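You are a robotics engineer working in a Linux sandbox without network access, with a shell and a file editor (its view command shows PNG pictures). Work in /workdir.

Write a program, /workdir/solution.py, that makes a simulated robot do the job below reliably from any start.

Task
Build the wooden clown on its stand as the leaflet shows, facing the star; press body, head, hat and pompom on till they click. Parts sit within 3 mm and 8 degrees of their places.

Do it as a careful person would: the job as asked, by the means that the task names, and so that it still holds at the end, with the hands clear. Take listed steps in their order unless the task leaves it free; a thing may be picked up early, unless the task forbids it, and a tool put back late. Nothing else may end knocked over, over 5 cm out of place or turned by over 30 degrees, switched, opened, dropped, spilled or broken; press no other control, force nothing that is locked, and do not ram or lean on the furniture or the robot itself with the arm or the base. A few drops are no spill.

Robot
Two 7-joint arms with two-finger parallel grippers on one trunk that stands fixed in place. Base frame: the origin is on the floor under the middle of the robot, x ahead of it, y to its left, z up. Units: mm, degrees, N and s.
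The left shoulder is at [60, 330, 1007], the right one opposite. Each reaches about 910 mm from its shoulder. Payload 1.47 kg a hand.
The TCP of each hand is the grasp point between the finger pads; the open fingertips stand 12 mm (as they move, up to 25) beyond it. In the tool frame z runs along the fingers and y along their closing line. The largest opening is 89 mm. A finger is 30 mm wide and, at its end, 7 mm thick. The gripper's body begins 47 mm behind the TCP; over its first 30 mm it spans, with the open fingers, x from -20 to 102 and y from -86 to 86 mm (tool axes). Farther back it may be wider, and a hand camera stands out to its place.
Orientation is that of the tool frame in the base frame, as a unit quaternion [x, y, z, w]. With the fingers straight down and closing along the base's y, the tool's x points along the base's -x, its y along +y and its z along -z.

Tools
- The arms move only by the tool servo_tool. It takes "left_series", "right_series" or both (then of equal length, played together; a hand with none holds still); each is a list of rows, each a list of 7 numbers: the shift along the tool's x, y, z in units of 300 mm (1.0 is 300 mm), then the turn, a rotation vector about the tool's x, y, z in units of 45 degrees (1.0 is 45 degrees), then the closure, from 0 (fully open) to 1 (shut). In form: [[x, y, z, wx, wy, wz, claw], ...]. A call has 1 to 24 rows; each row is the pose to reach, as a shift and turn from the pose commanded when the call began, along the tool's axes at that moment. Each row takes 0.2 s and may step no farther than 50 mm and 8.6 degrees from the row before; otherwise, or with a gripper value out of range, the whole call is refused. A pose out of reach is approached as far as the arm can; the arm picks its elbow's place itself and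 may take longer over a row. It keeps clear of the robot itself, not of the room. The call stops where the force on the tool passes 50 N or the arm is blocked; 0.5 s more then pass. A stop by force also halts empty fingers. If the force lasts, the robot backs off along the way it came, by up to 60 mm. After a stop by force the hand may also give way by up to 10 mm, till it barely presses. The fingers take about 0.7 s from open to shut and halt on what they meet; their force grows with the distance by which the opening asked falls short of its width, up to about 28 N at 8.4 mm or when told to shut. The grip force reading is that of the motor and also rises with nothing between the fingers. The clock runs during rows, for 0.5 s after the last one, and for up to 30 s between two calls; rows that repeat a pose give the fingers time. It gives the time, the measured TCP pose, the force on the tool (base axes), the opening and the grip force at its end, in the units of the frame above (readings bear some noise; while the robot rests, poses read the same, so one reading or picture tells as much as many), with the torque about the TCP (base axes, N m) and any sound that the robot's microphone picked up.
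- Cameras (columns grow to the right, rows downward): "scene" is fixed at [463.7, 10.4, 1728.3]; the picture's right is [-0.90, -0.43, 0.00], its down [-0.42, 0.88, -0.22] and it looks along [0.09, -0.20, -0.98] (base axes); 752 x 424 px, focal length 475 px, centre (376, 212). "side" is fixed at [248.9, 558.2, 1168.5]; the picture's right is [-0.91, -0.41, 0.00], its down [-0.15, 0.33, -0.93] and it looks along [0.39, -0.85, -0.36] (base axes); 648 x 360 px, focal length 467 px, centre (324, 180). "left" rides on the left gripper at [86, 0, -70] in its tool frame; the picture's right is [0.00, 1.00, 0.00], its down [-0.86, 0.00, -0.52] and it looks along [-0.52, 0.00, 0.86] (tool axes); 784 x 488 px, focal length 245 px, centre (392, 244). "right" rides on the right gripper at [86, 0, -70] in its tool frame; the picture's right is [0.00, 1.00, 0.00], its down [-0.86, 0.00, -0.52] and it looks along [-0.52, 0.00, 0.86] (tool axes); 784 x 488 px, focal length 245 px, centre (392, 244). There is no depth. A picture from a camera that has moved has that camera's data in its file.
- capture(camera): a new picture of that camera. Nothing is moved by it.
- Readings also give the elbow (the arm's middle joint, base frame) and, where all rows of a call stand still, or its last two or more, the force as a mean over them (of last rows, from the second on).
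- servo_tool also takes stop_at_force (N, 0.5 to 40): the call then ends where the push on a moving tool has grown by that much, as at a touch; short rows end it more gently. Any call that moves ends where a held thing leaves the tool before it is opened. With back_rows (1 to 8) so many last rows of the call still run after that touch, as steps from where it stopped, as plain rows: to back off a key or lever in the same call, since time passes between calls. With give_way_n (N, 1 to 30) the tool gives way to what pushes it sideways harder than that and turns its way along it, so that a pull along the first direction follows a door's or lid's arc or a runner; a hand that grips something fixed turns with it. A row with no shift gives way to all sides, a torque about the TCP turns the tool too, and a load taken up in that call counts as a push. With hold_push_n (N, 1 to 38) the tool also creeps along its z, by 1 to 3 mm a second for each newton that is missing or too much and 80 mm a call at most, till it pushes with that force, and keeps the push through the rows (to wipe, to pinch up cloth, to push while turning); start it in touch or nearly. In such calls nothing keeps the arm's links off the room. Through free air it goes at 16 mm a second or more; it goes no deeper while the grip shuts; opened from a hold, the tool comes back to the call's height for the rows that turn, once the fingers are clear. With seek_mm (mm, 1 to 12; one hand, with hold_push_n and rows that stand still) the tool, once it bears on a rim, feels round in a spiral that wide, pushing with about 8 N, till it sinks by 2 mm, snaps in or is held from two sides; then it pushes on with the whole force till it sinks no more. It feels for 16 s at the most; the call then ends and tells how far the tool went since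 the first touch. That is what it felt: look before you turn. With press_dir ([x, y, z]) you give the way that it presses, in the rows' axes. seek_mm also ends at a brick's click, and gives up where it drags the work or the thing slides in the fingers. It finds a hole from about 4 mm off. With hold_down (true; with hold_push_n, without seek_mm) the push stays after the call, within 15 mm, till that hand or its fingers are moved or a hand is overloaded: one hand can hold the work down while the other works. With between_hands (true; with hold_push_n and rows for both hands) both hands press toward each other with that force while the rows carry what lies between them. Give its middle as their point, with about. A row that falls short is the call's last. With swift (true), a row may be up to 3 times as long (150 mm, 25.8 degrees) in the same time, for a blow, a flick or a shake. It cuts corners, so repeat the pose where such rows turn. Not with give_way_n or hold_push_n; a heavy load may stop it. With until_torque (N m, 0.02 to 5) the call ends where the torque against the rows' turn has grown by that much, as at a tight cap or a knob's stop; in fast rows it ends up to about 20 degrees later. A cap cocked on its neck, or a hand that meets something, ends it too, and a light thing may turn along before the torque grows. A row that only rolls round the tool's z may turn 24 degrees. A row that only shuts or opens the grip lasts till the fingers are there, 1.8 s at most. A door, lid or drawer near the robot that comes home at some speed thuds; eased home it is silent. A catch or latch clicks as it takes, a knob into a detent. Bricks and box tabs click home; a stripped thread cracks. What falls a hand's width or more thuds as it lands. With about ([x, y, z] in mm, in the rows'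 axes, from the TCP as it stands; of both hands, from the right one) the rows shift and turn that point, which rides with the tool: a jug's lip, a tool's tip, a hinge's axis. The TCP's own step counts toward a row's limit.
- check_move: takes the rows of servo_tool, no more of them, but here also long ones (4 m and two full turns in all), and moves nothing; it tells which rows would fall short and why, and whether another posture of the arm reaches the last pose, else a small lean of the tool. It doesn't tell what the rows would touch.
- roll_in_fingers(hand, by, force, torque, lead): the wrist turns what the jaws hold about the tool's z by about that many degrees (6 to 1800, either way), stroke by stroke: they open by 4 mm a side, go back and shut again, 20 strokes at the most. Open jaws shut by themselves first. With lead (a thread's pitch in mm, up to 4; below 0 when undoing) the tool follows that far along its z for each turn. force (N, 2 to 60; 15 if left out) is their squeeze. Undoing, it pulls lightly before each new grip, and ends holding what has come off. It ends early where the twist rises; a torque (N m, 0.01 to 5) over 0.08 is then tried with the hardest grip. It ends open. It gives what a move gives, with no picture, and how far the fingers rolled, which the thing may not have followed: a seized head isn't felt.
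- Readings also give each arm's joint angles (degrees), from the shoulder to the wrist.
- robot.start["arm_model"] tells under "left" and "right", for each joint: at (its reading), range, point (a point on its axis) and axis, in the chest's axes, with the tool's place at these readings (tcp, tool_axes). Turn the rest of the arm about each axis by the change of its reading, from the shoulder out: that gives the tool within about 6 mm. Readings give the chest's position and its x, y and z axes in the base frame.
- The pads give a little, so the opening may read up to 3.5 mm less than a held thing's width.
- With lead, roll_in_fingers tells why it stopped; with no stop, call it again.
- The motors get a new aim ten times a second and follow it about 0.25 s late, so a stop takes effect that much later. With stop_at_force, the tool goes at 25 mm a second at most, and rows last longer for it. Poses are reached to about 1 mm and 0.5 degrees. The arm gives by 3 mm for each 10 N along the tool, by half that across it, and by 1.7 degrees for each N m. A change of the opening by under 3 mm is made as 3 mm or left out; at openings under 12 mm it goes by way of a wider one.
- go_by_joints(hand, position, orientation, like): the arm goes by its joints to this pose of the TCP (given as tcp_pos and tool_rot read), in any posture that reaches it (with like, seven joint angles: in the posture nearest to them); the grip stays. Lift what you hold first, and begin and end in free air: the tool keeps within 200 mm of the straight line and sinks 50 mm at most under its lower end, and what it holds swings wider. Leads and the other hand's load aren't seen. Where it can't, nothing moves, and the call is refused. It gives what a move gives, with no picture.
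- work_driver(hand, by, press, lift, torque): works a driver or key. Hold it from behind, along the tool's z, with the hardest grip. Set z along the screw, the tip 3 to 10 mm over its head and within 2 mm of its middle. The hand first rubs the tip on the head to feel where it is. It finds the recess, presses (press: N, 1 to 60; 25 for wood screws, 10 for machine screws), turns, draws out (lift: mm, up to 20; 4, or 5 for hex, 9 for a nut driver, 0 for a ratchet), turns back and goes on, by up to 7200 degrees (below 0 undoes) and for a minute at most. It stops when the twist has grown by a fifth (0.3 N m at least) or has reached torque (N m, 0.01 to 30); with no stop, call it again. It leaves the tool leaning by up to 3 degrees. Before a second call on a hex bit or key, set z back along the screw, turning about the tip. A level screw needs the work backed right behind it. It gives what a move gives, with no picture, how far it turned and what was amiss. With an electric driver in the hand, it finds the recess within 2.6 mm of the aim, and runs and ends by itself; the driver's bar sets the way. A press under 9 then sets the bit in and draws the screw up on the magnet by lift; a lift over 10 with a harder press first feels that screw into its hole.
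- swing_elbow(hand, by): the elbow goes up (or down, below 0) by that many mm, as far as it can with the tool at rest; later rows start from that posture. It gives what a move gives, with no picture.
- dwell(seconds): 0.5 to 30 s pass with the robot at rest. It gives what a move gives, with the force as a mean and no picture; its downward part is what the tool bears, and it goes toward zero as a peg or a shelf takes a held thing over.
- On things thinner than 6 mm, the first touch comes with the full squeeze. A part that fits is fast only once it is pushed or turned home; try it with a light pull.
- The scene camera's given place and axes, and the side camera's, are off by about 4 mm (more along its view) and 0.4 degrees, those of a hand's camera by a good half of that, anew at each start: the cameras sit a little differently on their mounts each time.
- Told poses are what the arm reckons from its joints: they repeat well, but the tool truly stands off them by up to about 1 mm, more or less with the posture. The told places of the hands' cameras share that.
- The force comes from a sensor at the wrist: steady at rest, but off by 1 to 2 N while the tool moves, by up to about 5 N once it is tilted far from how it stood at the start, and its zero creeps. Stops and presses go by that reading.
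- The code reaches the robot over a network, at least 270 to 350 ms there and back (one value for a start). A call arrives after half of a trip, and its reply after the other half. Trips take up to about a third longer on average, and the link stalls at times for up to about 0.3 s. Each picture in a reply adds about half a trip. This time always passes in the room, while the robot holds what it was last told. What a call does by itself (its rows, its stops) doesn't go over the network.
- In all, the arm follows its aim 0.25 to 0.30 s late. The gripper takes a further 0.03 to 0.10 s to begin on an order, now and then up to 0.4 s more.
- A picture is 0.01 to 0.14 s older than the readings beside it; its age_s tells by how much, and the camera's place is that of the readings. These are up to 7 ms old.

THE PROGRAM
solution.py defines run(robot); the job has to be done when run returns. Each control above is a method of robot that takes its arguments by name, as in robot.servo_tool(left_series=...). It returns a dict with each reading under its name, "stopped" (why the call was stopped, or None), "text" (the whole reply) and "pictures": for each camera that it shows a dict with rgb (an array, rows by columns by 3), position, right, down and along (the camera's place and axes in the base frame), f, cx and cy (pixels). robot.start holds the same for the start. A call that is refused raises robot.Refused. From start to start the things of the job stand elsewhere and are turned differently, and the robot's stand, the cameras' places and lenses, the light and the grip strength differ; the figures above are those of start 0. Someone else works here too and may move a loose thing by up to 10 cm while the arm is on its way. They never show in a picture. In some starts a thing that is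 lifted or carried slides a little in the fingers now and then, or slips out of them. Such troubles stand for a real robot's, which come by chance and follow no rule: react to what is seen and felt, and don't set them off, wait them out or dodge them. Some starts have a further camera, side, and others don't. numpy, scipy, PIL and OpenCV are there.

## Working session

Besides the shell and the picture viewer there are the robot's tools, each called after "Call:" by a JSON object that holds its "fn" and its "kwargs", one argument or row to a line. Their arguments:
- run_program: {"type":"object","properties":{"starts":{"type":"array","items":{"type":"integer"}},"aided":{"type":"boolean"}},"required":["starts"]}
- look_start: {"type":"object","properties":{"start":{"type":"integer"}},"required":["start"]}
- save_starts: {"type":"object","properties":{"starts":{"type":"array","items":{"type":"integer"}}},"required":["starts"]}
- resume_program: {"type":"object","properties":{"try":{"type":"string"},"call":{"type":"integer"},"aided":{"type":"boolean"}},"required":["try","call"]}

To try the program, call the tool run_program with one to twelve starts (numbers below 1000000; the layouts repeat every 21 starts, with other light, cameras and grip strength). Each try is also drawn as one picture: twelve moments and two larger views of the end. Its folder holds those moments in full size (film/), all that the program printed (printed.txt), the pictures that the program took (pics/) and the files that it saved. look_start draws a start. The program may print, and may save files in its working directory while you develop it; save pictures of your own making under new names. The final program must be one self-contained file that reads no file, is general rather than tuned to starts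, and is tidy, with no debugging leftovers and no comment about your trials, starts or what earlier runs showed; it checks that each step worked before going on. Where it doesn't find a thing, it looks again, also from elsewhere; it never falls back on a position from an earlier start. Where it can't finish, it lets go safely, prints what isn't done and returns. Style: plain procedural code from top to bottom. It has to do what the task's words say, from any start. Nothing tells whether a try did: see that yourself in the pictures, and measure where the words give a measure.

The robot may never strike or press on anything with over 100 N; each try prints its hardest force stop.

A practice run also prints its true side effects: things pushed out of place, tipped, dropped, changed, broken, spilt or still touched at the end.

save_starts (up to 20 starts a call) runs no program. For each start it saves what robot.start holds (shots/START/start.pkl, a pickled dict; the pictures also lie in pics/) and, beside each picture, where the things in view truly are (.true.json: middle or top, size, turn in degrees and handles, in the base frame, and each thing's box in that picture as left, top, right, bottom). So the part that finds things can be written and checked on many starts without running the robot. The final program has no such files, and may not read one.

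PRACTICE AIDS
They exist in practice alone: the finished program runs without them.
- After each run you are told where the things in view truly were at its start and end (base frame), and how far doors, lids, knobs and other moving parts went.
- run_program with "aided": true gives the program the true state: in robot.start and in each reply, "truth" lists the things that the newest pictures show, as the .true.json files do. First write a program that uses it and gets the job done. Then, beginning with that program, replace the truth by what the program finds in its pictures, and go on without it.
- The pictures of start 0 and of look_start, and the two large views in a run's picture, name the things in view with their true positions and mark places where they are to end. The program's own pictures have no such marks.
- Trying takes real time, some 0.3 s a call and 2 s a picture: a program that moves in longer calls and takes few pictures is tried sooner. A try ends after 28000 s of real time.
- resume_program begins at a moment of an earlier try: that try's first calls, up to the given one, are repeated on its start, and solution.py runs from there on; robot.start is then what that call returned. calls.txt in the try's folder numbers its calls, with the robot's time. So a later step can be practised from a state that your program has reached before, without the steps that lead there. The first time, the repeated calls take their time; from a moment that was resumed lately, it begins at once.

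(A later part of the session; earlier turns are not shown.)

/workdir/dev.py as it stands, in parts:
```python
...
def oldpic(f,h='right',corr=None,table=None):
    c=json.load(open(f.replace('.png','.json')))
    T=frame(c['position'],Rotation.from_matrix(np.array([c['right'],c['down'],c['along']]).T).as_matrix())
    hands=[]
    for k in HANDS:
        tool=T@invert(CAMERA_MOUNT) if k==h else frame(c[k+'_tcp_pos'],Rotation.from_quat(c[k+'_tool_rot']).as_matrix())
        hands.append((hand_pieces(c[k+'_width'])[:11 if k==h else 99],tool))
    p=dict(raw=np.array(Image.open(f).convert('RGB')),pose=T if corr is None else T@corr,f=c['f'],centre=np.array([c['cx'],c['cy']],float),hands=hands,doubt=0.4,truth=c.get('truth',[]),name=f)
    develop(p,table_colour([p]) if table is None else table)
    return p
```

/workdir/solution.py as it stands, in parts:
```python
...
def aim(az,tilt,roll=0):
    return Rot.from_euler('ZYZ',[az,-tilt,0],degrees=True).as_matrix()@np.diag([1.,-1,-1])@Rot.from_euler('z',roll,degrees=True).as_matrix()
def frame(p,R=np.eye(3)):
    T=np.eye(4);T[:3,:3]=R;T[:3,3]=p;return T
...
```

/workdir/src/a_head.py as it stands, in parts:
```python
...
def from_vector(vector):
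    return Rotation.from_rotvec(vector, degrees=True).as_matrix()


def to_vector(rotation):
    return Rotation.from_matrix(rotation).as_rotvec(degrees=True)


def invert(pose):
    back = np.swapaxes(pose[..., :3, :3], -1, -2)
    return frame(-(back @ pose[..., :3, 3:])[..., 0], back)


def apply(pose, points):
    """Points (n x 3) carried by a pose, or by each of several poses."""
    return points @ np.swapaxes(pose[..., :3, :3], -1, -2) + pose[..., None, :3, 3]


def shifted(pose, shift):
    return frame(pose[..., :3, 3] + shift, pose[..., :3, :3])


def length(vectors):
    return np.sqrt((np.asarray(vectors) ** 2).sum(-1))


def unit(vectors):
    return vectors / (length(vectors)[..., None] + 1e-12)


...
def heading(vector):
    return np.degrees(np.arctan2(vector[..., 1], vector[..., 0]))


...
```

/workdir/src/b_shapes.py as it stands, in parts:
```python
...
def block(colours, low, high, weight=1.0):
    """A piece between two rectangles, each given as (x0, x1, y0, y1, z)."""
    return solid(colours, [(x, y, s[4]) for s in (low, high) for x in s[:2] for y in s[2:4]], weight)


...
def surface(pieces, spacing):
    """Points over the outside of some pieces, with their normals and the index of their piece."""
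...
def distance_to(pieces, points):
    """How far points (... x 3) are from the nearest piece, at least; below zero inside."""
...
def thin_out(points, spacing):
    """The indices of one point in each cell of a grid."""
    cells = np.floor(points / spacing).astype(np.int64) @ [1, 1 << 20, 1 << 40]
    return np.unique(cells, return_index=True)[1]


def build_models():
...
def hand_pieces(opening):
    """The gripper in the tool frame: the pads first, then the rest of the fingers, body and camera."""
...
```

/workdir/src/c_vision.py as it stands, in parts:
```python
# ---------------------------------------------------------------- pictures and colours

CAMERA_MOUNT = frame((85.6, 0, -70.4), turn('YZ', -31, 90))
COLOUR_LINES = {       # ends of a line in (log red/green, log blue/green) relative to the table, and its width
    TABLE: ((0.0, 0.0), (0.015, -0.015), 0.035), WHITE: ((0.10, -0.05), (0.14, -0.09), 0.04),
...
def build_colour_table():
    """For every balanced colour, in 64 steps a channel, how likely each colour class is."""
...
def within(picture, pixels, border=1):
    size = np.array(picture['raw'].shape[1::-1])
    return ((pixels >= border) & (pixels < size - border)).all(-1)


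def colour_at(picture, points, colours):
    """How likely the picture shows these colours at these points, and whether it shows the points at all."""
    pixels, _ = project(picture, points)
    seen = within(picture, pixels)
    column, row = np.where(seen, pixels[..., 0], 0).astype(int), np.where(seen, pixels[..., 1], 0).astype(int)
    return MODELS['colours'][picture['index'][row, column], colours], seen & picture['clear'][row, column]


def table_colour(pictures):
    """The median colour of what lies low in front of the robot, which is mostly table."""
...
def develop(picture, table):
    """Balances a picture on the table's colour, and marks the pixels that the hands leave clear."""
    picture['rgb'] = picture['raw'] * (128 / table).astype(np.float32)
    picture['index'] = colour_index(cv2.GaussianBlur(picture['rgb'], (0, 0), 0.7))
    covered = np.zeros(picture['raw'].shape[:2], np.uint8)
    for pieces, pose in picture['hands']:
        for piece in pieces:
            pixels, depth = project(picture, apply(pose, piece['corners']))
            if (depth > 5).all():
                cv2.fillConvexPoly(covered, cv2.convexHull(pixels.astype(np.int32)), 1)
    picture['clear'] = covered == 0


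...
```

View /tmp/a.png

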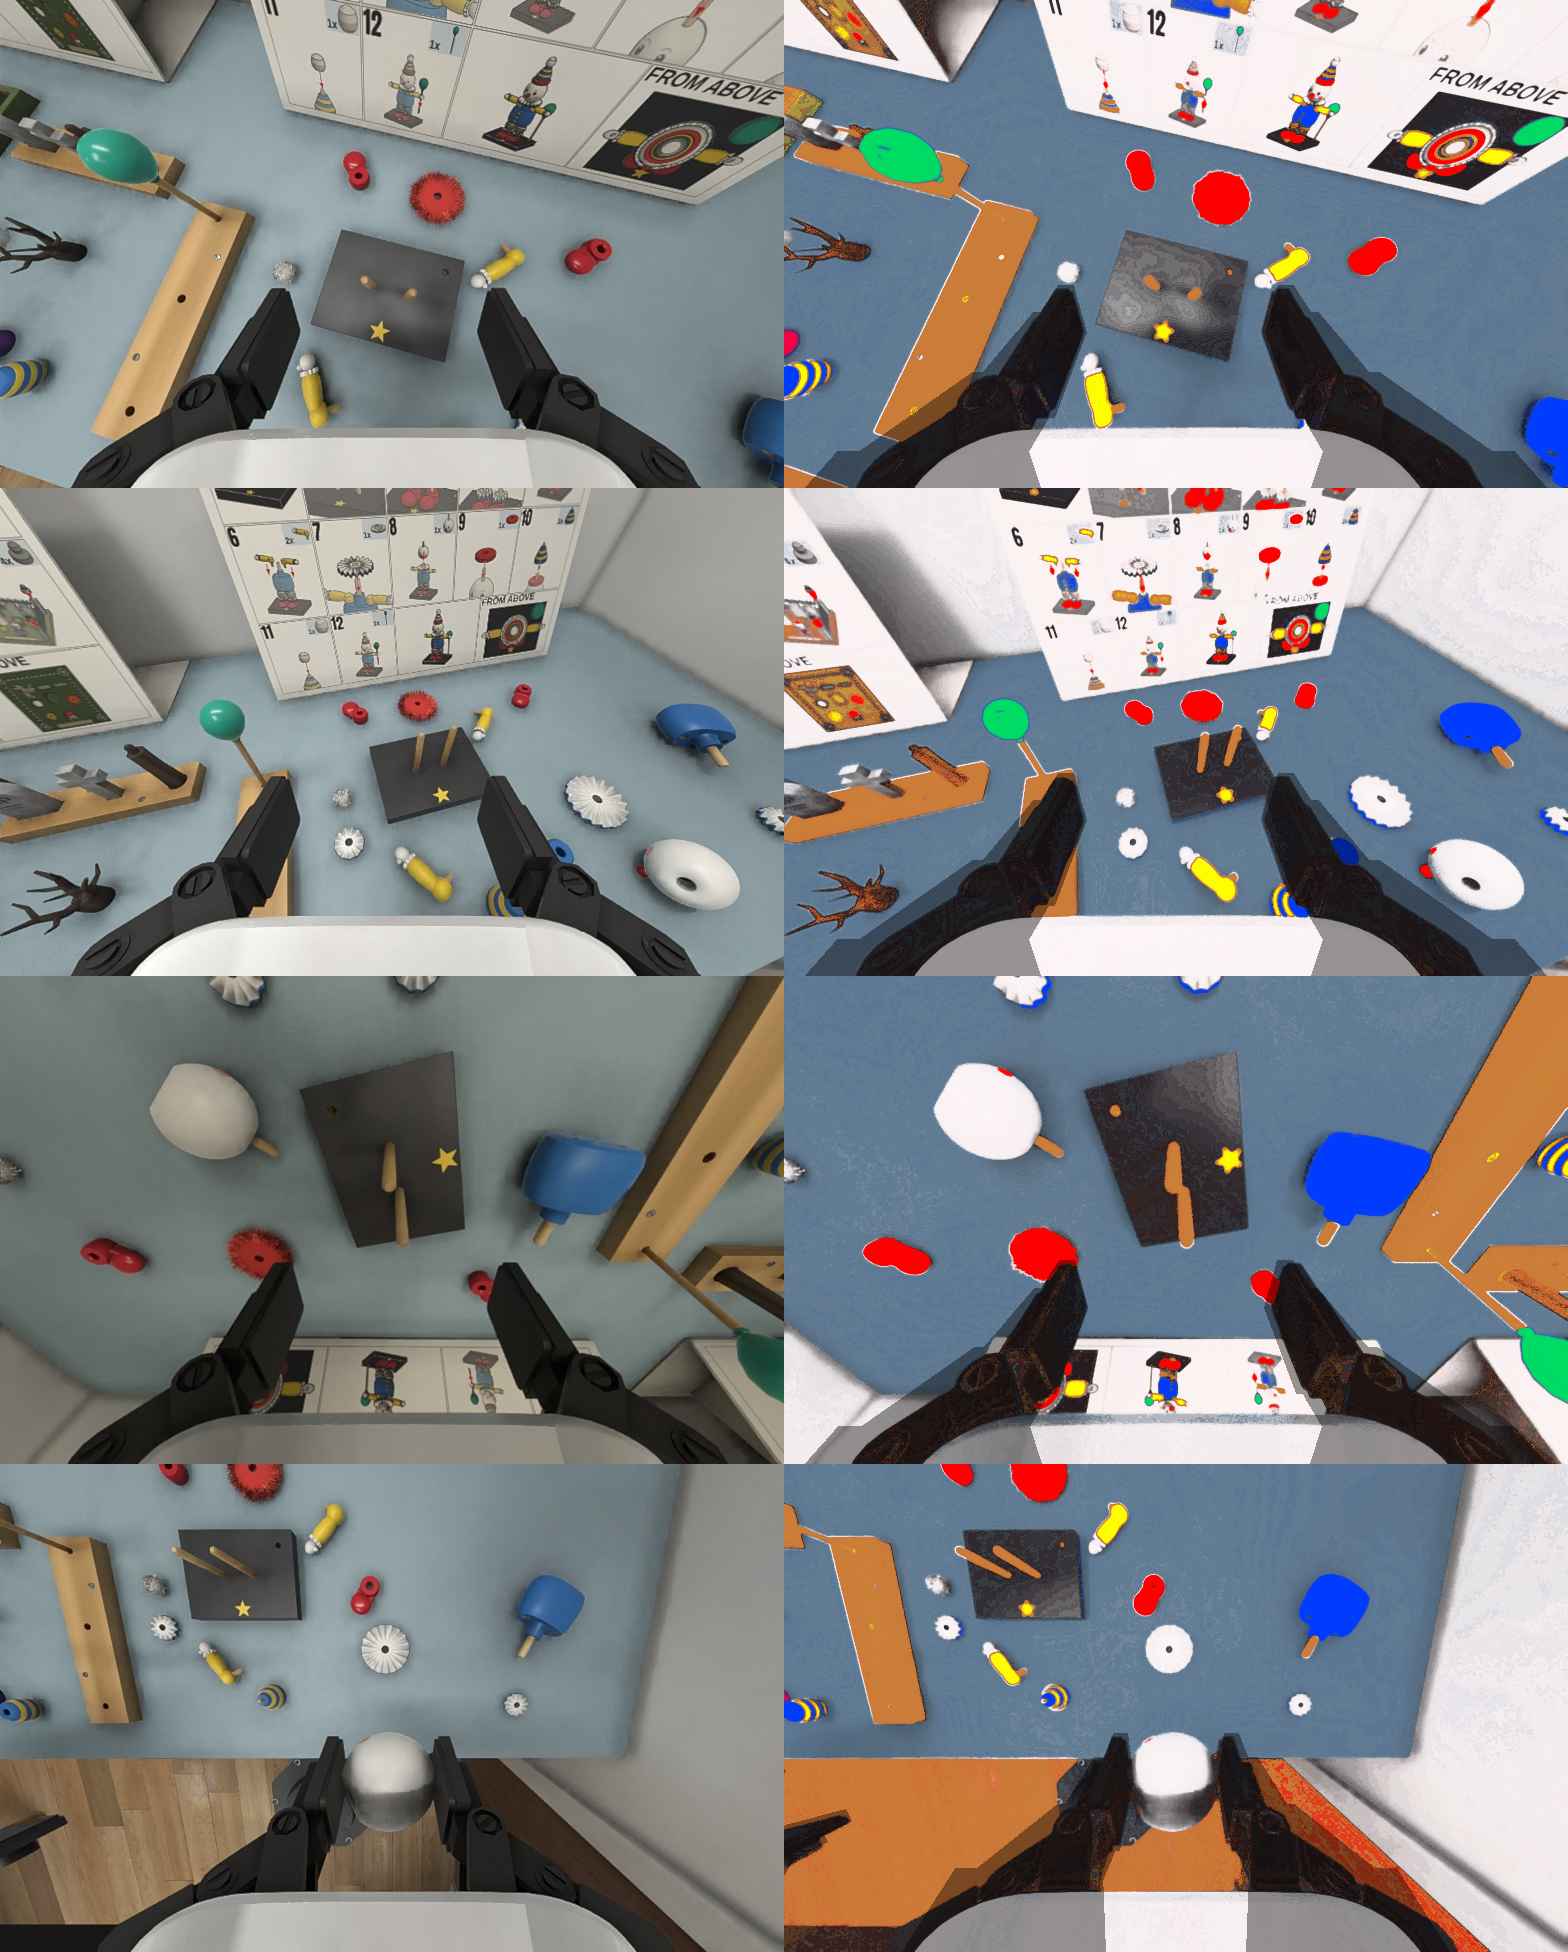

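```bash
cd /workdir && cat > src/d_arms.py <<'E'
# ---------------------------------------------------------------- arms

JOINT_LOW = np.array([-165, -105, -165, 30, -165, -75, -168.0])
JOINT_HIGH = np.array([165, 108, 165, 170, 165, 140, 168.0])
LINK_RADII = np.array([80, 100, 100, 92, 82, 72, 64, 62, 58, 56, 50, 46.0])


class Setback(Exception):
    """A step did not work as planned and has to be planned anew."""


def take_readings(reply):
    for hand in HANDS:
        ARMS[hand].update(
            pose=frame(reply[hand + '_tcp_pos'], Rotation.from_quat(reply[hand + '_tool_rot']).as_matrix()),
            joints=np.array(reply[hand + '_joint angles']), opening=reply[hand + '_width'],
            force=np.array(reply[hand + '_force']))
    LINK['time'] = reply['time']
    return reply


def load_arms(start):
    chest = np.array(start['chest position'])
    for hand in HANDS:
        model = start['arm_model'][hand]
        axes = unit(np.array(model['axis'], float))
        tool = Rotation.from_matrix(np.array(model['tool_axes']).T).as_matrix()
        ARMS[hand] = dict(zero=np.array(model['at']), axes=axes, pivots=np.array(model['point']) + chest,
                          skews=np.array([np.cross(np.eye(3), axis) for axis in axes]),
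                          tool=frame(np.array(model['tcp']) + chest, tool),
                          claw=0.0, mount=np.eye(4), load=None)
    take_readings(start)


def forward(hand, joints):
    """Tool poses for rows of joint angles, with a point on each joint's axis and that axis."""
    arm = ARMS[hand]
    angles = np.radians(np.atleast_2d(joints) - arm['zero'])[..., None, None]
    rotation, shift = np.tile(np.eye(3), (len(angles), 1, 1)), 0
    pivots, axes = [], []
    for i, skew in enumerate(arm['skews']):
        pivots.append(rotation @ arm['pivots'][i] + shift)
        axes.append(rotation @ arm['axes'][i])
        rotation = rotation @ (np.eye(3) + np.sin(angles[:, i]) * skew + (1 - np.cos(angles[:, i])) * (skew @ skew))
        shift = pivots[-1] - rotation @ arm['pivots'][i]
    return frame(shift, rotation) @ arm['tool'], np.stack(pivots, 1), np.stack(axes, 1)


def inverse(hand, poses, seed=None, rounds=30):
    """Joint angles for tool poses, and which are reached.  Without a seed the elbow is kept upright."""
    poses = poses.reshape(-1, 4, 4)
    joints = np.tile([0.0, 30, 0, 80, 0, 45, 0], (len(poses), 1))
    if seed is None:
        side = 1 if hand == 'right' else -1
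        joints[:, 0] = side * heading(poses[:, :3, 3] - 200 * poses[:, :3, 2] - ARMS[hand]['pivots'][0])
        rest = np.swapaxes(forward(hand, joints)[0][:, :3, :3], 1, 2) @ poses[:, :3, :3]
        roll = np.arctan2(rest[:, 1, 0] - rest[:, 0, 1], rest[:, 0, 0] + rest[:, 1, 1])
        joints[:, 6] = np.clip(side * np.degrees(roll), -165, 165)
    else:
        joints[:] = seed
    for step in range(rounds):
        now, pivots, axes = forward(hand, joints)
        error = np.c_[(poses[:, :3, 3] - now[:, :3, 3]) / 250,
                      np.radians(to_vector(poses[:, :3, :3] @ np.swapaxes(now[:, :3, :3], 1, 2)))]
        columns = np.concatenate([np.cross(axes, now[:, None, :3, 3] - pivots) / 250, axes], 2)
        jacobian = np.swapaxes(columns, 1, 2)
        early = step < rounds - 6
        pull = -np.radians(joints) * [0, 0, 0.3, 0, 0.09, 0, 0] * (early and seed is None)
        damped = jacobian @ columns + np.eye(6) * (0.01 if early else 1e-4)
        change = columns @ np.linalg.solve(damped, error[..., None] - jacobian @ pull[..., None])
        change = np.degrees(change[..., 0] + pull)
        change *= np.minimum(1, 20 / (np.abs(change).max(1, keepdims=True) + 1e-9))
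        joints = np.clip(joints + change, JOINT_LOW, JOINT_HIGH)
    now = forward(hand, joints)[0]
    return joints, (length(poses[:, :3, 3] - now[:, :3, 3]) < 1) & (np.abs(poses - now)[:, :3, :3].max((1, 2)) < 0.006)


def link_balls(hand, joints):
    """Tool poses, and the centres of balls (with LINK_RADII) that cover the arm."""
    poses, pivots, _ = forward(hand, joints)
    shoulder, elbow, wrist, flange = pivots[:, 1], pivots[:, 3], pivots[:, 4], poses[:, :3, 3] - 150 * poses[:, :3, 2]
    knuckle = flange - 97 * poses[:, :3, 2]
    centres = [shoulder + (elbow - shoulder) * t for t in (0.5, 0.9)]
    centres += [elbow + (wrist - elbow) * t for t in (0, 0.2, 0.4, 0.6, 0.8, 1)]
    centres += [(wrist + knuckle) / 2, knuckle, (knuckle + flange) / 2, flange]
    return poses, np.stack(centres, 1)


def room_gap(points):
    """How far points are from the table top, the side wall and the leaflets that lean back."""
    height = points[..., 2] - ROOM['top']
    return np.minimum(np.minimum(height, points[..., 1] - ROOM['wall']),
                      (ROOM['leaflet'] - points[..., 0]) * 0.96 + height * 0.28)


def hand_points(opening):
    opening = round(opening)
    if ('skin', opening) not in MODELS:
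        pieces = hand_pieces(opening)
        MODELS['skin', opening] = np.concatenate([surface(pieces[:6], 4)[0], surface(pieces[6:], 9)[0]]
                                                 + [piece['corners'] for piece in pieces])
    return MODELS['skin', opening]


def hand_gap(poses, opening, points, reach=400):
    """How far a hand at each of these poses stays from some points."""
    gaps = np.full(len(poses), 60.0)
    pieces = hand_pieces(opening)
    for i, pose in enumerate(invert(poses)):
        local = apply(pose, points)
        local = local[(np.abs(local - (30, 0, -70)) < np.minimum(reach, (115, 115, 125))).all(1)]
        if len(local):
            gaps[i] = min(60.0, distance_to(pieces, local).min())
    return gaps


def points_of(things, spacing=None):
    points = np.concatenate([apply(thing['pose'], MODELS[thing['kind']]['points']) for thing in things]
                            + [np.zeros((0, 3))])
    return points if spacing is None else points[thin_out(points, spacing)]


def standing_things():
    return [thing for thing in THINGS if all(thing is not ARMS[hand]['load'] for hand in HANDS)]


def arm_gaps(hand, joints, obstacles, other_joints=None):
    """How far an arm's links, short of the hand, stay from the room, some points and the other arm."""
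    _, balls = link_balls(hand, joints)
    gaps = (room_gap(balls) - LINK_RADII).min(1)
    high = obstacles[obstacles[:, 2] > balls[..., 2].min() - 120]
    if len(high):
        high = high[thin_out(high, 15)]
        gaps = np.minimum(gaps, (length(balls[:, 5:, None] - high).min(2) - LINK_RADII[5:]).min(1))
    if other_joints is not None:
        others = link_balls(OTHER[hand], other_joints)[1]
        apart = length(balls[:, :, None] - others[:, None]) - LINK_RADII[:, None] - LINK_RADII
        gaps = np.minimum(gaps, apart.min((1, 2)))
    return gaps


def free_gaps(hand, joints, obstacles, other_joints=None):
    """How far an arm, its hand and its load stay from everything, the other arm included."""
    arm, other = ARMS[hand], ARMS[OTHER[hand]]
    other_joints = other['joints'] if other_joints is None else other_joints
    other_pose, other_balls = link_balls(OTHER[hand], other_joints)
    beside = [obstacles, apply(other_pose[0], hand_points(other['opening']))]
    if other['load'] is not None:
        beside.append(apply(other_pose[0] @ other['grip'], MODELS[other['load']['kind']]['points'][::4]))
    beside = np.concatenate(beside)
    poses = forward(hand, joints)[0]
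    corners = np.concatenate([piece['corners'] for piece in hand_pieces(arm['opening'])])
    gaps = np.minimum(arm_gaps(hand, joints, beside, other_joints), hand_gap(poses, arm['opening'], beside))
    if arm['load'] is not None:
        hull = apply(arm['grip'], MODELS[arm['load']['kind']]['hull'])
        hull = hull[thin_out(hull, 8)]
        corners = np.concatenate([corners, hull])
        around = block(HOLE, *[np.r_[np.c_[hull.min(0), hull.max(0)][:2].ravel(), z]
                               for z in (hull[:, 2].min(), hull[:, 2].max())])
        gaps = np.minimum(gaps, [distance_to([around], apply(pose, beside)).min() for pose in invert(poses)])
    corners = apply(poses, corners)
    gaps = np.minimum(gaps, (length(corners[:, :, None] - other_balls[0]) - LINK_RADII).min((1, 2)))
    return np.minimum(gaps, room_gap(corners).min(1))


def all_obstacles():
    return np.concatenate([points_of(standing_things(), 6), ROOM['clutter']])


def leg_is_free(hand, start, end, obstacles):
    """Whether the straight way between two postures keeps clear, and keeps a load over the table."""
    way = np.linspace(start, end, int(np.abs(end - start).max() / 4) + 3)
    gaps = free_gaps(hand, way, obstacles)
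    from_ends = np.minimum(np.abs(way - start).max(1), np.abs(way - end).max(1))
    needed = np.minimum(25, min(gaps[0], gaps[-1]) - 3 + 0.3 * from_ends)
    reach = forward(hand, way)[0][:, 0, 3]
    over = ARMS[hand]['load'] is None or reach.min() > min(ROOM['front'] + 30, reach[0], reach[-1]) - 15
    return over and (gaps >= needed).all()


def route(hand, goal):
    """Postures that lead the arm freely to a goal posture."""
    start, obstacles = ARMS[hand]['joints'], all_obstacles()
    if leg_is_free(hand, start, goal, obstacles):
        return [goal]
    ends = np.array([start, goal])
    poses = forward(hand, ends)[0]
    back = unit(ARMS[hand]['pivots'][0] - poses[:, :3, 3]) * [1, 1, 0]
    for attempt in range(60):
        rise = 40 + 4 * attempt if attempt < 12 else RNG.uniform(0, 160)
        shift = rise * UP + back * RNG.uniform(0, min(attempt * 5, 120), (2, 1))
        vias, reached = inverse(hand, shifted(poses, shift), ends, 14)
        vias = list(vias[reached])
        if attempt >= 6 and attempt % 2:
            middle = (start + goal) / 2 + RNG.normal(0, 1, 7) * [12, 8, 10, 10, 15, 15, 15] - [0, 12, 0, 0, 0, 0, 0]
            vias.insert(len(vias) // 2, np.clip(middle, JOINT_LOW, JOINT_HIGH))
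        way = [start] + vias + [goal]
        if vias and free_gaps(hand, np.array(vias), obstacles).min() > 15 and all(
                leg_is_free(hand, a, b, obstacles) for a, b in zip(way, way[1:])):
            return way[1:]
    raise Setback('no free way for the %s arm' % hand)


def hop_size(hand, start, end):
    """The share of a leg that go_by_joints can take at once, with the tool near its straight line."""
    share = min(1.0, 100 / (np.abs(end - start).max() + 1e-6))
    while share > 0.1:
        spots = forward(hand, np.linspace(start, start + share * (end - start), 12))[0][:, :3, 3]
        if (length(spots - np.linspace(spots[0], spots[-1], 12)).max() < 110
                and spots[:, 2].min() > spots[[0, -1], 2].min() - 25):
            break
        share *= 0.7
    return share


def travel(hand, goal):
    """Takes an arm to a posture through free air."""
    arm, caution = ARMS[hand], 1.0
    way = route(hand, goal)
    for _ in range(40):
        share = hop_size(hand, arm['joints'], way[0]) * caution
        share = 1 / np.ceil(1 / share - 1e-6)
        posture = arm['joints'] + share * (way[0] - arm['joints'])
        pose = forward(hand, posture)[0][0]
        try:
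            reply = take_readings(LINK['robot'].go_by_joints(
                hand=hand, position=pose[:3, 3].tolist(), like=posture.tolist(),
                orientation=Rotation.from_matrix(pose[:3, :3]).as_quat().tolist()))
        except LINK['robot'].Refused as refusal:
            log('refused', hand, arm['joints'], posture, refusal)  # DEV
            caution /= 2
            if caution < 0.1:
                raise Setback('the %s arm finds no way: %s' % (hand, refusal))
            continue
        log('hop', hand, pose[:3, 3], 'q', posture.round(), 'dq', (arm['joints'] - posture).round(), reply['stopped'])  # DEV
        if reply['stopped'] or length(arm['pose'][:3, 3] - pose[:3, 3]) > 15:
            log(reply['text'])  # DEV
            raise Setback('the %s arm was stopped on its way' % hand)
        carry_load(hand)
        if np.abs(arm['joints'] - posture).max() > 40:
            way = route(hand, goal)
        elif share == 1:
            way, caution = way[1:], 1.0
            if not way:
                return
    raise Setback('the %s arm does not arrive' % hand)


def carry_load(hand):
    arm = ARMS[hand]
    if arm['load'] is not None:
        arm['load']['pose'] = arm['pose'] @ arm['grip']


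def glide(hand, goals, stride=25.0, rest=0, **options):
    """Moves the tool along straight lines through some poses, by at most stride mm a row."""
    arm = ARMS[hand]
    here, way = arm['pose'], []
    for goal in goals:
        shift, swing = goal[:3, 3] - here[:3, 3], to_vector(goal[:3, :3] @ here[:3, :3].T)
        count = int(max(1, np.ceil(length(shift) / stride), np.ceil(length(swing) / 5)))
        shares = np.arange(1, count + 1)[:, None] / count
        way += list(frame(here[:3, 3] + shares * shift, from_vector(shares * swing) @ here[:3, :3]))
        here = goal
    way += [here] * rest
    here = arm['pose']
    while way:
        steps = invert(here) @ np.array(way[:24])
        rows = np.c_[steps[:, :3, 3] / 300, to_vector(steps[:, :3, :3]) / 45, np.full(len(steps), arm['claw'])]
        reply = take_readings(LINK['robot'].servo_tool(**{hand + '_series': rows.tolist()}, **options))
        here, way = way[:24][-1], way[24:]
        carry_load(hand)
        log('glide', hand, arm['pose'][:3, 3], 'err', arm['pose'][:3, 3] - here[:3, 3], 'F', arm['force'], 'w', arm['opening'], reply['stopped'], remarks(reply))  # DEV
        if reply['stopped']:
            break
    return reply


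def set_opening(hand, opening):
    """Moves the fingers and waits for them; an opening of nothing grips with full force."""
    ARMS[hand]['claw'] = float(np.clip(1 - opening / FULL_OPENING, 0, 1))
    return glide(hand, [ARMS[hand]['pose']], rest=2)


def snapshot(hand):
    """A picture from a hand's camera, with the places of both hands in it."""
    arm = ARMS[hand]
    shot = LINK['robot'].capture(camera=hand)
    picture = picture_from(shot['pictures'][hand])
    arm['pose'] = picture['told'] @ invert(CAMERA_MOUNT)
    carry_load(hand)
    picture.update(hand=hand, pose=picture['told'] @ arm['mount'],
                   hands=[(hand_pieces(ARMS[h]['opening'])[:10 if h == hand else None], ARMS[h]['pose']) for h in HANDS])
    if 'table' in arm:
        develop(picture, arm['table'])
    keep(picture, shot)  # DEV
    return picture


def picture_from(shot):
    axes = Rotation.from_matrix(np.array([shot['right'], shot['down'], shot['along']]).T).as_matrix()
    pose = frame(shot['position'], axes)
    return dict(raw=shot['rgb'], told=pose, pose=pose, f=shot['f'], centre=np.array([shot['cx'], shot['cy']], float),
                hand=None, hands=[], doubt=0.4)
E
cat > src/a_log.py <<'E'
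import json, time, pickle  # DEV
from PIL import Image  # DEV
np.set_printoptions(precision=1, suppress=True, linewidth=220)  # DEV
DEV = dict(count=0, tag='', t0=time.time())  # DEV
def log(*words): print('[%.0f|%.0f]' % (LINK.get('time', 0), time.process_time()), *words, flush=True)  # DEV
def remarks(reply): return ' | '.join(l for l in reply['text'].split('\n') if not l.startswith(('left_', 'right_', 'chest', 'time', 'truth')))[:400]  # DEV
def keep(picture, shot):  # DEV
    DEV['count'] += 1  # DEV
    picture['name'] = name = 'p%03d' % DEV['count']  # DEV
    if LINK.get('mock'): return  # DEV
    Image.fromarray(picture['raw']).save(name + '.png', compress_level=1)  # DEV
    state = dict(hand=picture['hand'], told=picture['told'], pose=picture['pose'], f=picture['f'], centre=picture['centre'], truth=shot.get('truth'), tag=DEV['tag'], time=LINK['time'],  # DEV
                 arms={h: {k: ARMS[h].get(k) for k in ('pose', 'opening', 'joints', 'mount', 'table', 'grip')} for h in HANDS},  # DEV
                 things=[{k: v for k, v in t.items() if k in ('kind', 'pose', 'name', 'placed')} for t in THINGS], top=ROOM['top'])  # DEV
    pickle.dump(state, open(name + '.pkl', 'wb'))  # DEV
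    log('picture', name, picture['hand'], DEV['tag'])  # DEV
E
python3 - <<'E'
import re
s=open('/workdir/src/c_vision.py').read()
s=s.replace("""    covered = np.zeros(picture['raw'].shape[:2], np.uint8)
""","""    covered = np.zeros(picture['raw'].shape[:2], np.uint8)
    covered[OWN_BODY_ROW:] = picture['hand'] is not None
""")
s=s.replace("COLOUR_LINES = {","OWN_BODY_ROW = 412     # below this row a hand camera sees its own gripper\nCOLOUR_LINES = {")
s=s.replace("""    size = np.array(picture['raw'].shape[1::-1])
""","""    size = np.array([picture['raw'].shape[1], OWN_BODY_ROW if picture['hand'] else picture['raw'].shape[0]])
""")
s=s.replace("    covered[OWN_BODY_ROW:] = picture['hand'] is not None\n","")
open('/workdir/src/c_vision.py','w').write(s)
s=open('/workdir/dev.py').read()
s=s.replace("hands=hands,doubt","hand=h,hands=hands,doubt").replace("[:11 if","[:10 if")
open('/workdir/dev.py','w').write(s)
E
cat > src/e_survey.py <<'E'
# ---------------------------------------------------------------- survey

SURVEY_VIEWS = {       # TCP, azimuth, tilt and roll: varied enough to calibrate the cameras
    'right': [((560, -320, 900), 0, 25, 0), ((700, -330, 900), -10, 40, 0), ((620, -300, 900), 0, 8, -85),
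              ((690, -130, 915), 18, 35, 0), ((600, -200, 900), 0, 8, 85), ((560, -130, 900), 10, 70, 0)],
    'left': [((560, 190, 915), 0, 25, 0), ((700, 170, 920), -10, 40, 0), ((600, 130, 920), 0, 8, -85),
             ((690, -20, 920), -25, 35, 0), ((580, 50, 920), 0, 8, 85), ((560, 0, 910), -15, 70, 0)]}
PARKING = {'right': frame((440, -310, 1010), aim(5, 40)), 'left': frame((440, 340, 1010), aim(-5, 40))}


def park(hand):
    goal = inverse(hand, PARKING[hand])[0][0]
    if np.abs(ARMS[hand]['joints'] - goal).max() > 15:
        travel(hand, goal)


def measure_room(pictures):
    """Finds the table's front edge, the wall at its right and the foot of the leaflets."""
    xs, ys = np.arange(400, 1000, 4.0), np.arange(-800, 200, 4.0)
    spots = np.stack(np.broadcast_arrays(xs[:, None], ys, ROOM['top']), -1)
    table = np.zeros(spots.shape[:2], np.uint8)
    for picture in pictures:
        likely, seen = colour_at(picture, spots, TABLE)
        table |= cv2.morphologyEx((seen & (likely > 0.7)).astype(np.uint8), cv2.MORPH_OPEN, np.ones((4, 4)))
    count, labels, sizes, _ = cv2.connectedComponentsWithStats(table)
    if count < 2:
        return
    table = labels == 1 + sizes[1:, cv2.CC_STAT_AREA].argmax()
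    wide = np.flatnonzero(table.sum(0) > 25)
    if len(wide) < 60:
        return
    ROOM['wall'] = ys[wide[0]] - 5
    ROOM['front'] = np.median(xs[table[:, wide].argmax(0)]) - 2
    ROOM['leaflet'] = np.percentile(xs[::-1][table[::-1, wide[25:]].argmax(0)], 20)


def matched_features(pictures):
    """Rows of two picture numbers and two pixels that seem to show the same spot."""
    sift, matcher, features, rows = cv2.SIFT_create(900, contrastThreshold=0.02), cv2.BFMatcher(), [], []
    for picture in pictures:
        mask = cv2.erode(picture['clear'].astype(np.uint8), np.ones((15, 15)))
        mask[OWN_BODY_ROW - 10:] = 0
        spots, looks = sift.detectAndCompute(cv2.cvtColor(picture['raw'], cv2.COLOR_RGB2GRAY), mask)
        features.append((np.array([spot.pt for spot in spots]) + 0.25, looks))
    for i, (spots, looks) in enumerate(features):
        for j, (other_spots, other_looks) in enumerate(features[:i]):
            if min(len(spots), len(other_spots)) > 2:
                rows += [(i, j, *spots[best.queryIdx], *other_spots[best.trainIdx])
                         for best, second in matcher.knnMatch(looks, other_looks, k=2)
                         if best.distance < 0.7 * second.distance]
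    return np.array(rows).reshape(-1, 6)


def calibrate_cameras(pictures):
    """Finds how the hand cameras truly sit, by making the rays to matched spots meet."""
    rows = matched_features(pictures)
    first, second = rows[:, 0].astype(int), rows[:, 1].astype(int)
    told = np.array([picture['told'] for picture in pictures])
    which = np.array([HANDS.index(picture['hand']) for picture in pictures])
    focal, centre = (np.array([picture[key] for picture in pictures]) for key in ('f', 'centre'))
    flat_a = np.c_[(rows[:, 2:4] - centre[first]) / focal[first, None], np.ones(len(rows))]
    flat_b = np.c_[(rows[:, 4:6] - centre[second]) / focal[second, None], np.ones(len(rows))]

    def mounts(values):
        values = values[:12].reshape(2, 6)
        return frame(values[:, :3] * 2.5, from_vector(values[:, 3:] * 0.25))

    def misses(values):
        poses = shifted(told @ mounts(values)[which], values[12:].reshape(-1, 3) * 0.35)
        axes_a, axes_b = poses[first, :3, :3], poses[second, :3, :3]
        a, b = (axes_a @ flat_a[..., None])[..., 0], (axes_b @ flat_b[..., None])[..., 0]
        base = poses[second, :3, 3] - poses[first, :3, 3]
        lines = np.c_[(np.cross(b, base)[:, None] @ axes_a)[:, 0, :2], (np.cross(base, a)[:, None] @ axes_b)[:, 0, :2]]
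        return focal[first] * (np.cross(a, b) * base).sum(1) / (length(lines) + 1e-9)

    values = np.zeros(12 + 3 * len(pictures))
    for gate in (10, 2):
        near = np.abs(misses(values)) < gate
        values = least_squares(lambda v: np.r_[misses(v)[near], 0.4 * v], values, loss='cauchy',
                               f_scale=gate / 6, max_nfev=15).x
    log('calibration', near.sum(), np.median(np.abs(misses(values)[near])).round(2), *[np.r_[m[:3, 3], 10 * to_vector(m[:3, :3])] for m in mounts(values)], (values[12:] * 0.35).std().round(2))  # DEV
    for hand, mount in zip(HANDS, mounts(values)):
        ARMS[hand]['mount'] = mount
    for picture, slip in zip(pictures, values[12:].reshape(-1, 3) * 0.35):
        picture['pose'] = shifted(picture['told'] @ ARMS[picture['hand']]['mount'], slip)


def survey(start):
    """Looks the table over with both hands; calibrates their cameras and measures the room."""
    ROOM.update(top=740.0, front=490.0, wall=-480.0, leaflet=845.0, clutter=np.zeros((0, 3)))
    scene = picture_from(start['pictures']['scene'])
    develop(scene, table_colour([scene]))
    measure_room([scene])
    log('room', ROOM)  # DEV
    pictures = []
    for hand in HANDS[::-1]:
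        park(hand)
    for hand in HANDS:
        for position, azimuth, tilt, roll in SURVEY_VIEWS[hand]:
            position = np.maximum(position, (0, ROOM['wall'] + 175, 0))
            joints, reached = inverse(hand, frame(position, aim(azimuth, tilt, roll)))
            if reached[0] and free_gaps(hand, joints, ROOM['clutter'])[0] > 10:
                travel(hand, joints[0])
                take_readings(LINK['robot'].dwell(seconds=0.5))
                pictures.append(snapshot(hand))
            else: log('skipped view', hand, position, reached, joints, free_gaps(hand, joints, ROOM['clutter']))  # DEV
        park(hand)
        ARMS[hand]['table'] = table_colour([picture for picture in pictures if picture['hand'] == hand])
    for picture in pictures:
        develop(picture, ARMS[picture['hand']]['table'])
    calibrate_cameras(pictures)
    measure_room(pictures)
    log('room', ROOM)  # DEV
    return pictures
E
cat > build.py <<'E'
import sys,glob
final='final' in sys.argv
extra=[a for a in sys.argv[1:] if a.endswith('.py')]
parts=[]
for m in sorted(glob.glob('/workdir/src/*.py'))+extra:
    L=open(m).read().split('\n')
    if final: L=[l for l in L if not l.rstrip().endswith('# DEV')]
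    t='\n'.join(L).strip('\n')
    if t: parts.append(t)
open('/workdir/solution.py','w').write('\n\n\n'.join(parts)+'\n')
compile(open('/workdir/solution.py').read(),'solution.py','exec')
print(sum(p.count('\n')+3 for p in parts),'lines')
E
cat > x_survey.py <<'E'
def run(robot):
    LINK['robot']=robot
    build_models(); build_colour_table(); load_arms(robot.start)
    survey(robot.start)
E
python3 build.py x_survey.py
cat > /tmp/t2.py <<'E'
exec(open('/workdir/dev.py').read())
for i in range(20):
    s=pickle.load(open(f'/workdir/shots/{i}/start.pkl','rb')); load_arms(s)
    ROOM.update(top=740.0, front=490.0, wall=-480.0, leaflet=845.0, clutter=np.zeros((0, 3)))
    scene = picture_from(s['pictures']['scene']); develop(scene, table_colour([scene])); measure_room([scene])
    t=time.time(); out=[]
    for hand in HANDS[::-1]:
        g=inverse(hand,PARKING[hand])[0][0]; out.append(len(route(hand,g))); ARMS[hand]['joints']=g
    for hand in HANDS:
        for position, azimuth, tilt, roll in SURVEY_VIEWS[hand]:
            position = np.maximum(position, (0, ROOM['wall'] + 175, 0))
            joints, reached = inverse(hand, frame(position, aim(azimuth, tilt, roll)))
            out.append((int(reached[0]),int(free_gaps(hand, joints, ROOM['clutter'])[0]),len(route(hand,joints[0])))); ARMS[hand]['joints']=joints[0]
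        ARMS[hand]['joints']=inverse(hand,PARKING[hand])[0][0]
    print(i,[float(ROOM[k]) for k in('wall','front','leaflet')],out,round(time.time()-t,1))
E
python3 /tmp/t2.py
```

```text
953 lines
0 [-585.0, 494.0, 848.0] [1, 1, (1, 60, 1), (1, 60, 1), (1, 60, 1), (1, 60, 1), (1, 60, 1), (1, 60, 1), (1, 60, 1), (1, 60, 1), (1, 60, 1), (1, 60, 1), (1, 60, 1), (1, 60, 1)] 0.3
1 [-597.0, 506.0, 844.0] [1, 1, (1, 60, 1), (1, 60, 1), (1, 60, 1), (1, 60, 1), (1, 60, 1), (1, 60, 1), (1, 60, 1), (1, 60, 1), (1, 60, 1), (1, 60, 1), (1, 60, 1), (1, 60, 1)] 0.3Traceback (most recent call last):
  File "/tmp/t2.py", line 8, in <module>
    g=inverse(hand,PARKING[hand])[0][0]; out.append(len(route(hand,g))); ARMS[hand]['joints']=g
                                                        ~~~~~^^^^^^^^
  File "/workdir/src/d_arms.py", line 201, in route
    raise Setback('no free way for the %s arm' % hand)
Setback: no free way for the right arm
```

```bash
cd /workdir && cat > /tmp/t2.py <<'E'
exec(open('/workdir/dev.py').read())
for i in range(20):
    s=pickle.load(open(f'/workdir/shots/{i}/start.pkl','rb')); load_arms(s)
    ROOM.update(top=740.0, front=490.0, wall=-480.0, leaflet=845.0, clutter=np.zeros((0, 3)))
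    scene = picture_from(s['pictures']['scene']); develop(scene, table_colour([scene])); measure_room([scene])
    T=json.load(open(f'shots/{i}/pics/000_scene.true.json')); T=T if isinstance(T,list) else T['things']
    by=[t['centre'][1] for t in T if 'balloon' in t['name']]
    g=inverse('right',PARKING['right'])[0][0]
    way=np.linspace(ARMS['right']['joints'],g,10)
    print(i,[float(ROOM[k]) for k in('wall','front','leaflet')],by,s['right_elbow'],free_gaps('right',way,ROOM['clutter']).round())
E
python3 /tmp/t2.py
```

```text
0 [-585.0, 494.0, 848.0] [17.0] [51.0, -447.0, 1280.1] [38. 36. 38. 43. 52. 60. 60. 60. 60. 60.]
1 [-597.0, 506.0, 844.0] [17.0] [59.9, -253.0, 1294.9] [24. 40. 59. 55. 60. 60. 60. 60. 60. 60.]
2 [-529.0, 494.0, 852.0] [67.0] [63.0, -423.1, 1290.1] [ 6. -0. -3. -2.  3. 12. 25. 43. 60. 60.]
3 [-541.0, 498.0, 852.0] [67.0] [58.0, -235.0, 1289.2] [60. 60. 60. 60. 60. 60. 60. 60. 60. 60.]
4 [-537.0, 494.0, 852.0] [67.0] [79.1, -268.1, 1297.8] [60. 60. 60. 60. 60. 60. 60. 60. 60. 60.]
5 [-489.0, 498.0, 856.0] [117.0] [-13.1, -361.0, 1293.9] [28. 27. 27. 28. 29. 31. 34. 38. 42. 47.]
6 [-489.0, 490.0, 848.0] [117.0] [-15.0, -363.1, 1292.9] [26. 26. 26. 27. 29. 31. 34. 38. 42. 48.]
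7 [-533.0, 502.0, 856.0] [67.0] [13.2, -411.0, 1289.0] [22. 22. 24. 28. 34. 42. 52. 60. 60. 60.]
8 [-497.0, 498.0, 836.0] [117.0] [134.0, -210.0, 1269.0] [60. 60. 60. 60. 58. 55. 60. 60. 60. 56.]
9 [-493.0, 502.0, 856.0] [117.0] [-26.0, -367.0, 1290.2] [25. 26. 27. 28. 31. 34. 37. 41. 46. 51.]
10 [-493.0, 502.0, 860.0] [117.0] [-7.1, -144.0, 1230.0] [60. 60. 60. 60. 52. 43. 48. 60. 60. 51.]
11 [-489.0, 510.0, 848.0] [117.0] [7.9, -363.0, 1298.1] [26. 24. 24. 24. 25. 27. 31. 35. 41. 48.]
12 [-589.0, 494.0, 852.0] [17.0] [-9.0, -466.1, 1263.1] [23. 31. 40. 51. 60. 60. 60. 60. 60. 60.]
13 [-481.0, 494.0, 848.0] [117.0] [131.1, -214.9, 1272.1] [60. 60. 60. 46. 37. 36. 44. 60. 60. 40.]
14 [-489.0, 542.0, 864.0] [117.0] [37.9, -172.0, 1258.0] [60. 60. 60. 60. 49. 45. 52. 60. 60. 48.]
15 [-477.0, 506.0, 860.0] [117.0] [-9.0, -358.0, 1295.1] [19. 18. 17. 18. 19. 21. 23. 27. 31. 36.]
16 [-489.0, 498.0, 852.0] [117.0] [30.9, -165.1, 1252.9] [60. 60. 60. 46. 34. 33. 43. 60. 60. 48.]
17 [-481.0, 490.0, 844.0] [117.0] [118.1, -216.9, 1276.0] [60. 60. 60. 46. 37. 35. 44. 60. 60. 40.]
18 [-481.0, 506.0, 864.0] [117.0] [29.9, -365.9, 1301.0] [15. 11. 10.  9. 10. 13. 18. 23. 31. 39.]
19 [-485.0, 494.0, 852.0] [117.0] [13.1, -370.1, 1298.0] [15. 12. 11. 11. 13. 16. 21. 27. 35. 43.]
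```

```bash
cd /workdir && python3 - <<'E'
s=open('src/d_arms.py').read()
a=s.index('def route(hand, goal):'); b=s.index('def hop_size')
s=s[:a]+'''def route(hand, goal):
    """Postures that lead the arm freely to a goal: straight, else raised, else by a detour."""
    start, obstacles = ARMS[hand]['joints'], all_obstacles()
    if leg_is_free(hand, start, goal, obstacles):
        return [goal]
    ends = np.array([start, goal])
    poses = forward(hand, ends)[0]
    back = unit(ARMS[hand]['pivots'][0] - poses[:, :3, 3]) * [1, 1, 0]
    outs = [[start], [goal]]
    for rise, draw in ((40, 0), (90, 0), (40, 50), (150, 30), (90, 90)):
        raised, reached = inverse(hand, shifted(poses, rise * UP + draw * back), ends, 14)
        for end in (0, 1):
            if reached[end] and leg_is_free(hand, ends[end], raised[end], obstacles):
                outs[end].append(raised[end])
        if leg_is_free(hand, outs[0][-1], outs[1][-1], obstacles):
            return [outs[0][-1]] * (len(outs[0]) > 1) + [outs[1][-1]] * (len(outs[1]) > 1) + [goal]
    for attempt in range(150):
        first, last = (RNG.integers(len(out)) for out in outs)
        a, b = outs[0][first], outs[1][last]
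        stray = RNG.normal(0, 0.6 + attempt / 80, 7) * [14, 12, 14, 12, 20, 20, 20]
        middle = np.clip(a + (b - a) * RNG.uniform(0.2, 0.8) + stray, JOINT_LOW, JOINT_HIGH)
        if (free_gaps(hand, middle[None], obstacles)[0] > 30
                and leg_is_free(hand, a, middle, obstacles) and leg_is_free(hand, middle, b, obstacles)):
            return [a] * int(first > 0) + [middle] + [b] * int(last > 0) + [goal]
    raise Setback('no free way for the %s arm' % hand)


'''+s[b:]
s=s.replace("needed = np.minimum(25, min(gaps[0], gaps[-1]) - 3 + 0.3 * from_ends)","needed = np.minimum(20, min(gaps[0], gaps[-1]) - 4 + 0.2 * from_ends)")
s=s.replace("ROOM['wall'] = ys[wide[0]] - 5","ROOM['wall'] = ys[wide[0]] - 8")
open('src/d_arms.py','w').write(s)
s=open('src/e_survey.py').read()
s=s.replace("ROOM['wall'] = ys[wide[0]] - 5","ROOM['wall'] = ys[wide[0]] - 8")
open('src/e_survey.py','w').write(s)
E
cat > /tmp/t2.py <<'E'
exec(open('/workdir/dev.py').read())
for i in range(20):
    s=pickle.load(open(f'/workdir/shots/{i}/start.pkl','rb')); load_arms(s)
    ROOM.update(top=740.0, front=490.0, wall=-480.0, leaflet=845.0, clutter=np.zeros((0, 3)))
    scene = picture_from(s['pictures']['scene']); develop(scene, table_colour([scene])); measure_room([scene])
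    t=time.time(); out=[]
    for hand in HANDS[::-1]:
        g=inverse(hand,PARKING[hand])[0][0]; out.append(len(route(hand,g))); ARMS[hand]['joints']=g
    for hand in HANDS:
        for position, azimuth, tilt, roll in SURVEY_VIEWS[hand]:
            position = np.maximum(position, (0, ROOM['wall'] + 175, 0))
            joints, reached = inverse(hand, frame(position, aim(azimuth, tilt, roll)))
            out.append((int(reached[0]),int(free_gaps(hand, joints, ROOM['clutter'])[0]),len(route(hand,joints[0])))); ARMS[hand]['joints']=joints[0]
        ARMS[hand]['joints']=inverse(hand,PARKING[hand])[0][0]
    print(i,out,round(time.time()-t,1))
E
python3 /tmp/t2.py; python3 build.py x_survey.py
```

```text
0 [1, 1, (1, 60, 1), (1, 60, 1), (1, 60, 1), (1, 60, 1), (1, 60, 1), (1, 60, 1), (1, 60, 1), (1, 60, 1), (1, 60, 1), (1, 60, 1), (1, 60, 1), (1, 60, 1)] 0.3
1 [1, 1, (1, 60, 1), (1, 60, 1), (1, 60, 1), (1, 60, 1), (1, 60, 1), (1, 60, 1), (1, 60, 1), (1, 60, 1), (1, 60, 1), (1, 60, 1), (1, 60, 1), (1, 60, 1)] 0.3
2 [1, 4, (1, 60, 1), (1, 60, 1), (1, 60, 1), (1, 60, 1), (1, 60, 1), (1, 60, 1), (1, 60, 1), (1, 60, 1), (1, 60, 1), (1, 60, 1), (1, 60, 1), (1, 60, 1)] 0.4
3 [1, 1, (1, 60, 1), (1, 60, 1), (1, 60, 1), (1, 60, 1), (1, 60, 1), (1, 60, 1), (1, 60, 1), (1, 60, 1), (1, 60, 1), (1, 60, 1), (1, 60, 1), (1, 60, 1)] 0.3
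4 [1, 1, (1, 60, 1), (1, 60, 1), (1, 60, 1), (1, 60, 1), (1, 60, 1), (1, 60, 1), (1, 60, 1), (1, 60, 1), (1, 60, 1), (1, 60, 1), (1, 60, 1), (1, 60, 1)] 0.3
5 [1, 1, (1, 60, 1), (1, 60, 1), (1, 60, 1), (1, 60, 1), (1, 60, 1), (1, 60, 1), (1, 60, 1), (1, 60, 1), (1, 60, 1), (1, 60, 1), (1, 60, 1), (1, 60, 1)] 0.3
6 [1, 1, (1, 60, 1), (1, 60, 1), (1, 60, 1), (1, 60, 1), (1, 60, 1), (1, 60, 1), (1, 60, 1), (1, 60, 1), (1, 60, 1), (1, 60, 1), (1, 60, 1), (1, 60, 1)] 0.3
7 [1, 1, (1, 60, 1), (1, 60, 1), (1, 60, 1), (1, 60, 1), (1, 60, 1), (1, 60, 1), (1, 60, 1), (1, 60, 1), (1, 60, 1), (1, 60, 1), (1, 60, 1), (1, 60, 1)] 0.3
8 [1, 1, (1, 60, 1), (1, 60, 1), (1, 60, 1), (1, 60, 1), (1, 60, 1), (1, 60, 1), (1, 60, 1), (1, 60, 1), (1, 60, 1), (1, 60, 1), (1, 60, 1), (1, 60, 1)] 0.3
9 [1, 1, (1, 60, 1), (1, 60, 1), (1, 60, 1), (1, 60, 1), (1, 60, 1), (1, 60, 1), (1, 60, 1), (1, 60, 1), (1, 60, 1), (1, 60, 1), (1, 60, 1), (1, 60, 1)] 0.3
10 [1, 1, (1, 60, 1), (1, 60, 1), (1, 60, 1), (1, 60, 1), (1, 60, 1), (1, 60, 1), (1, 60, 1), (1, 60, 1), (1, 60, 1), (1, 60, 1), (1, 60, 1), (1, 60, 1)] 0.3
11 [1, 1, (1, 60, 1), (1, 60, 1), (1, 60, 1), (1, 60, 1), (1, 60, 1), (1, 60, 1), (1, 60, 1), (1, 60, 1), (1, 60, 1), (1, 60, 1), (1, 60, 1), (1, 60, 1)] 0.3
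12 [1, 1, (1, 60, 1), (1, 60, 1), (1, 60, 1), (1, 60, 1), (1, 60, 1), (1, 60, 1), (1, 60, 1), (1, 60, 1), (1, 60, 1), (1, 60, 1), (1, 60, 1), (1, 60, 1)] 0.3
13 [1, 1, (1, 55, 1), (1, 60, 1), (1, 60, 1), (1, 60, 1), (1, 60, 1), (1, 60, 1), (1, 60, 1), (1, 60, 1), (1, 60, 1), (1, 60, 1), (1, 60, 1), (1, 60, 1)] 0.3
14 [1, 1, (1, 60, 1), (1, 60, 1), (1, 60, 1), (1, 60, 1), (1, 60, 1), (1, 60, 1), (1, 60, 1), (1, 60, 1), (1, 60, 1), (1, 60, 1), (1, 60, 1), (1, 60, 1)] 0.3
15 [1, 1, (1, 52, 1), (1, 60, 1), (1, 56, 1), (1, 60, 1), (1, 60, 1), (1, 60, 1), (1, 60, 1), (1, 60, 1), (1, 60, 1), (1, 60, 1), (1, 60, 1), (1, 60, 1)] 0.3
16 [1, 1, (1, 60, 1), (1, 60, 1), (1, 60, 1), (1, 60, 1), (1, 60, 1), (1, 60, 1), (1, 60, 1), (1, 60, 1), (1, 60, 1), (1, 60, 1), (1, 60, 1), (1, 60, 1)] 0.3
17 [1, 1, (1, 55, 1), (1, 60, 1), (1, 60, 1), (1, 60, 1), (1, 60, 1), (1, 60, 1), (1, 60, 1), (1, 60, 1), (1, 60, 1), (1, 60, 1), (1, 60, 1), (1, 60, 1)] 0.3
18 [1, 4, (1, 55, 1), (1, 60, 1), (1, 60, 1), (1, 60, 1), (1, 60, 1), (1, 60, 1), (1, 60, 1), (1, 60, 1), (1, 60, 1), (1, 60, 1), (1, 60, 1), (1, 60, 1)] 0.5
19 [1, 3, (1, 59, 1), (1, 60, 1), (1, 60, 1), (1, 60, 1), (1, 60, 1), (1, 60, 1), (1, 60, 1), (1, 60, 1), (1, 60, 1), (1, 60, 1), (1, 60, 1), (1, 60, 1)] 0.5
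957 lines
```

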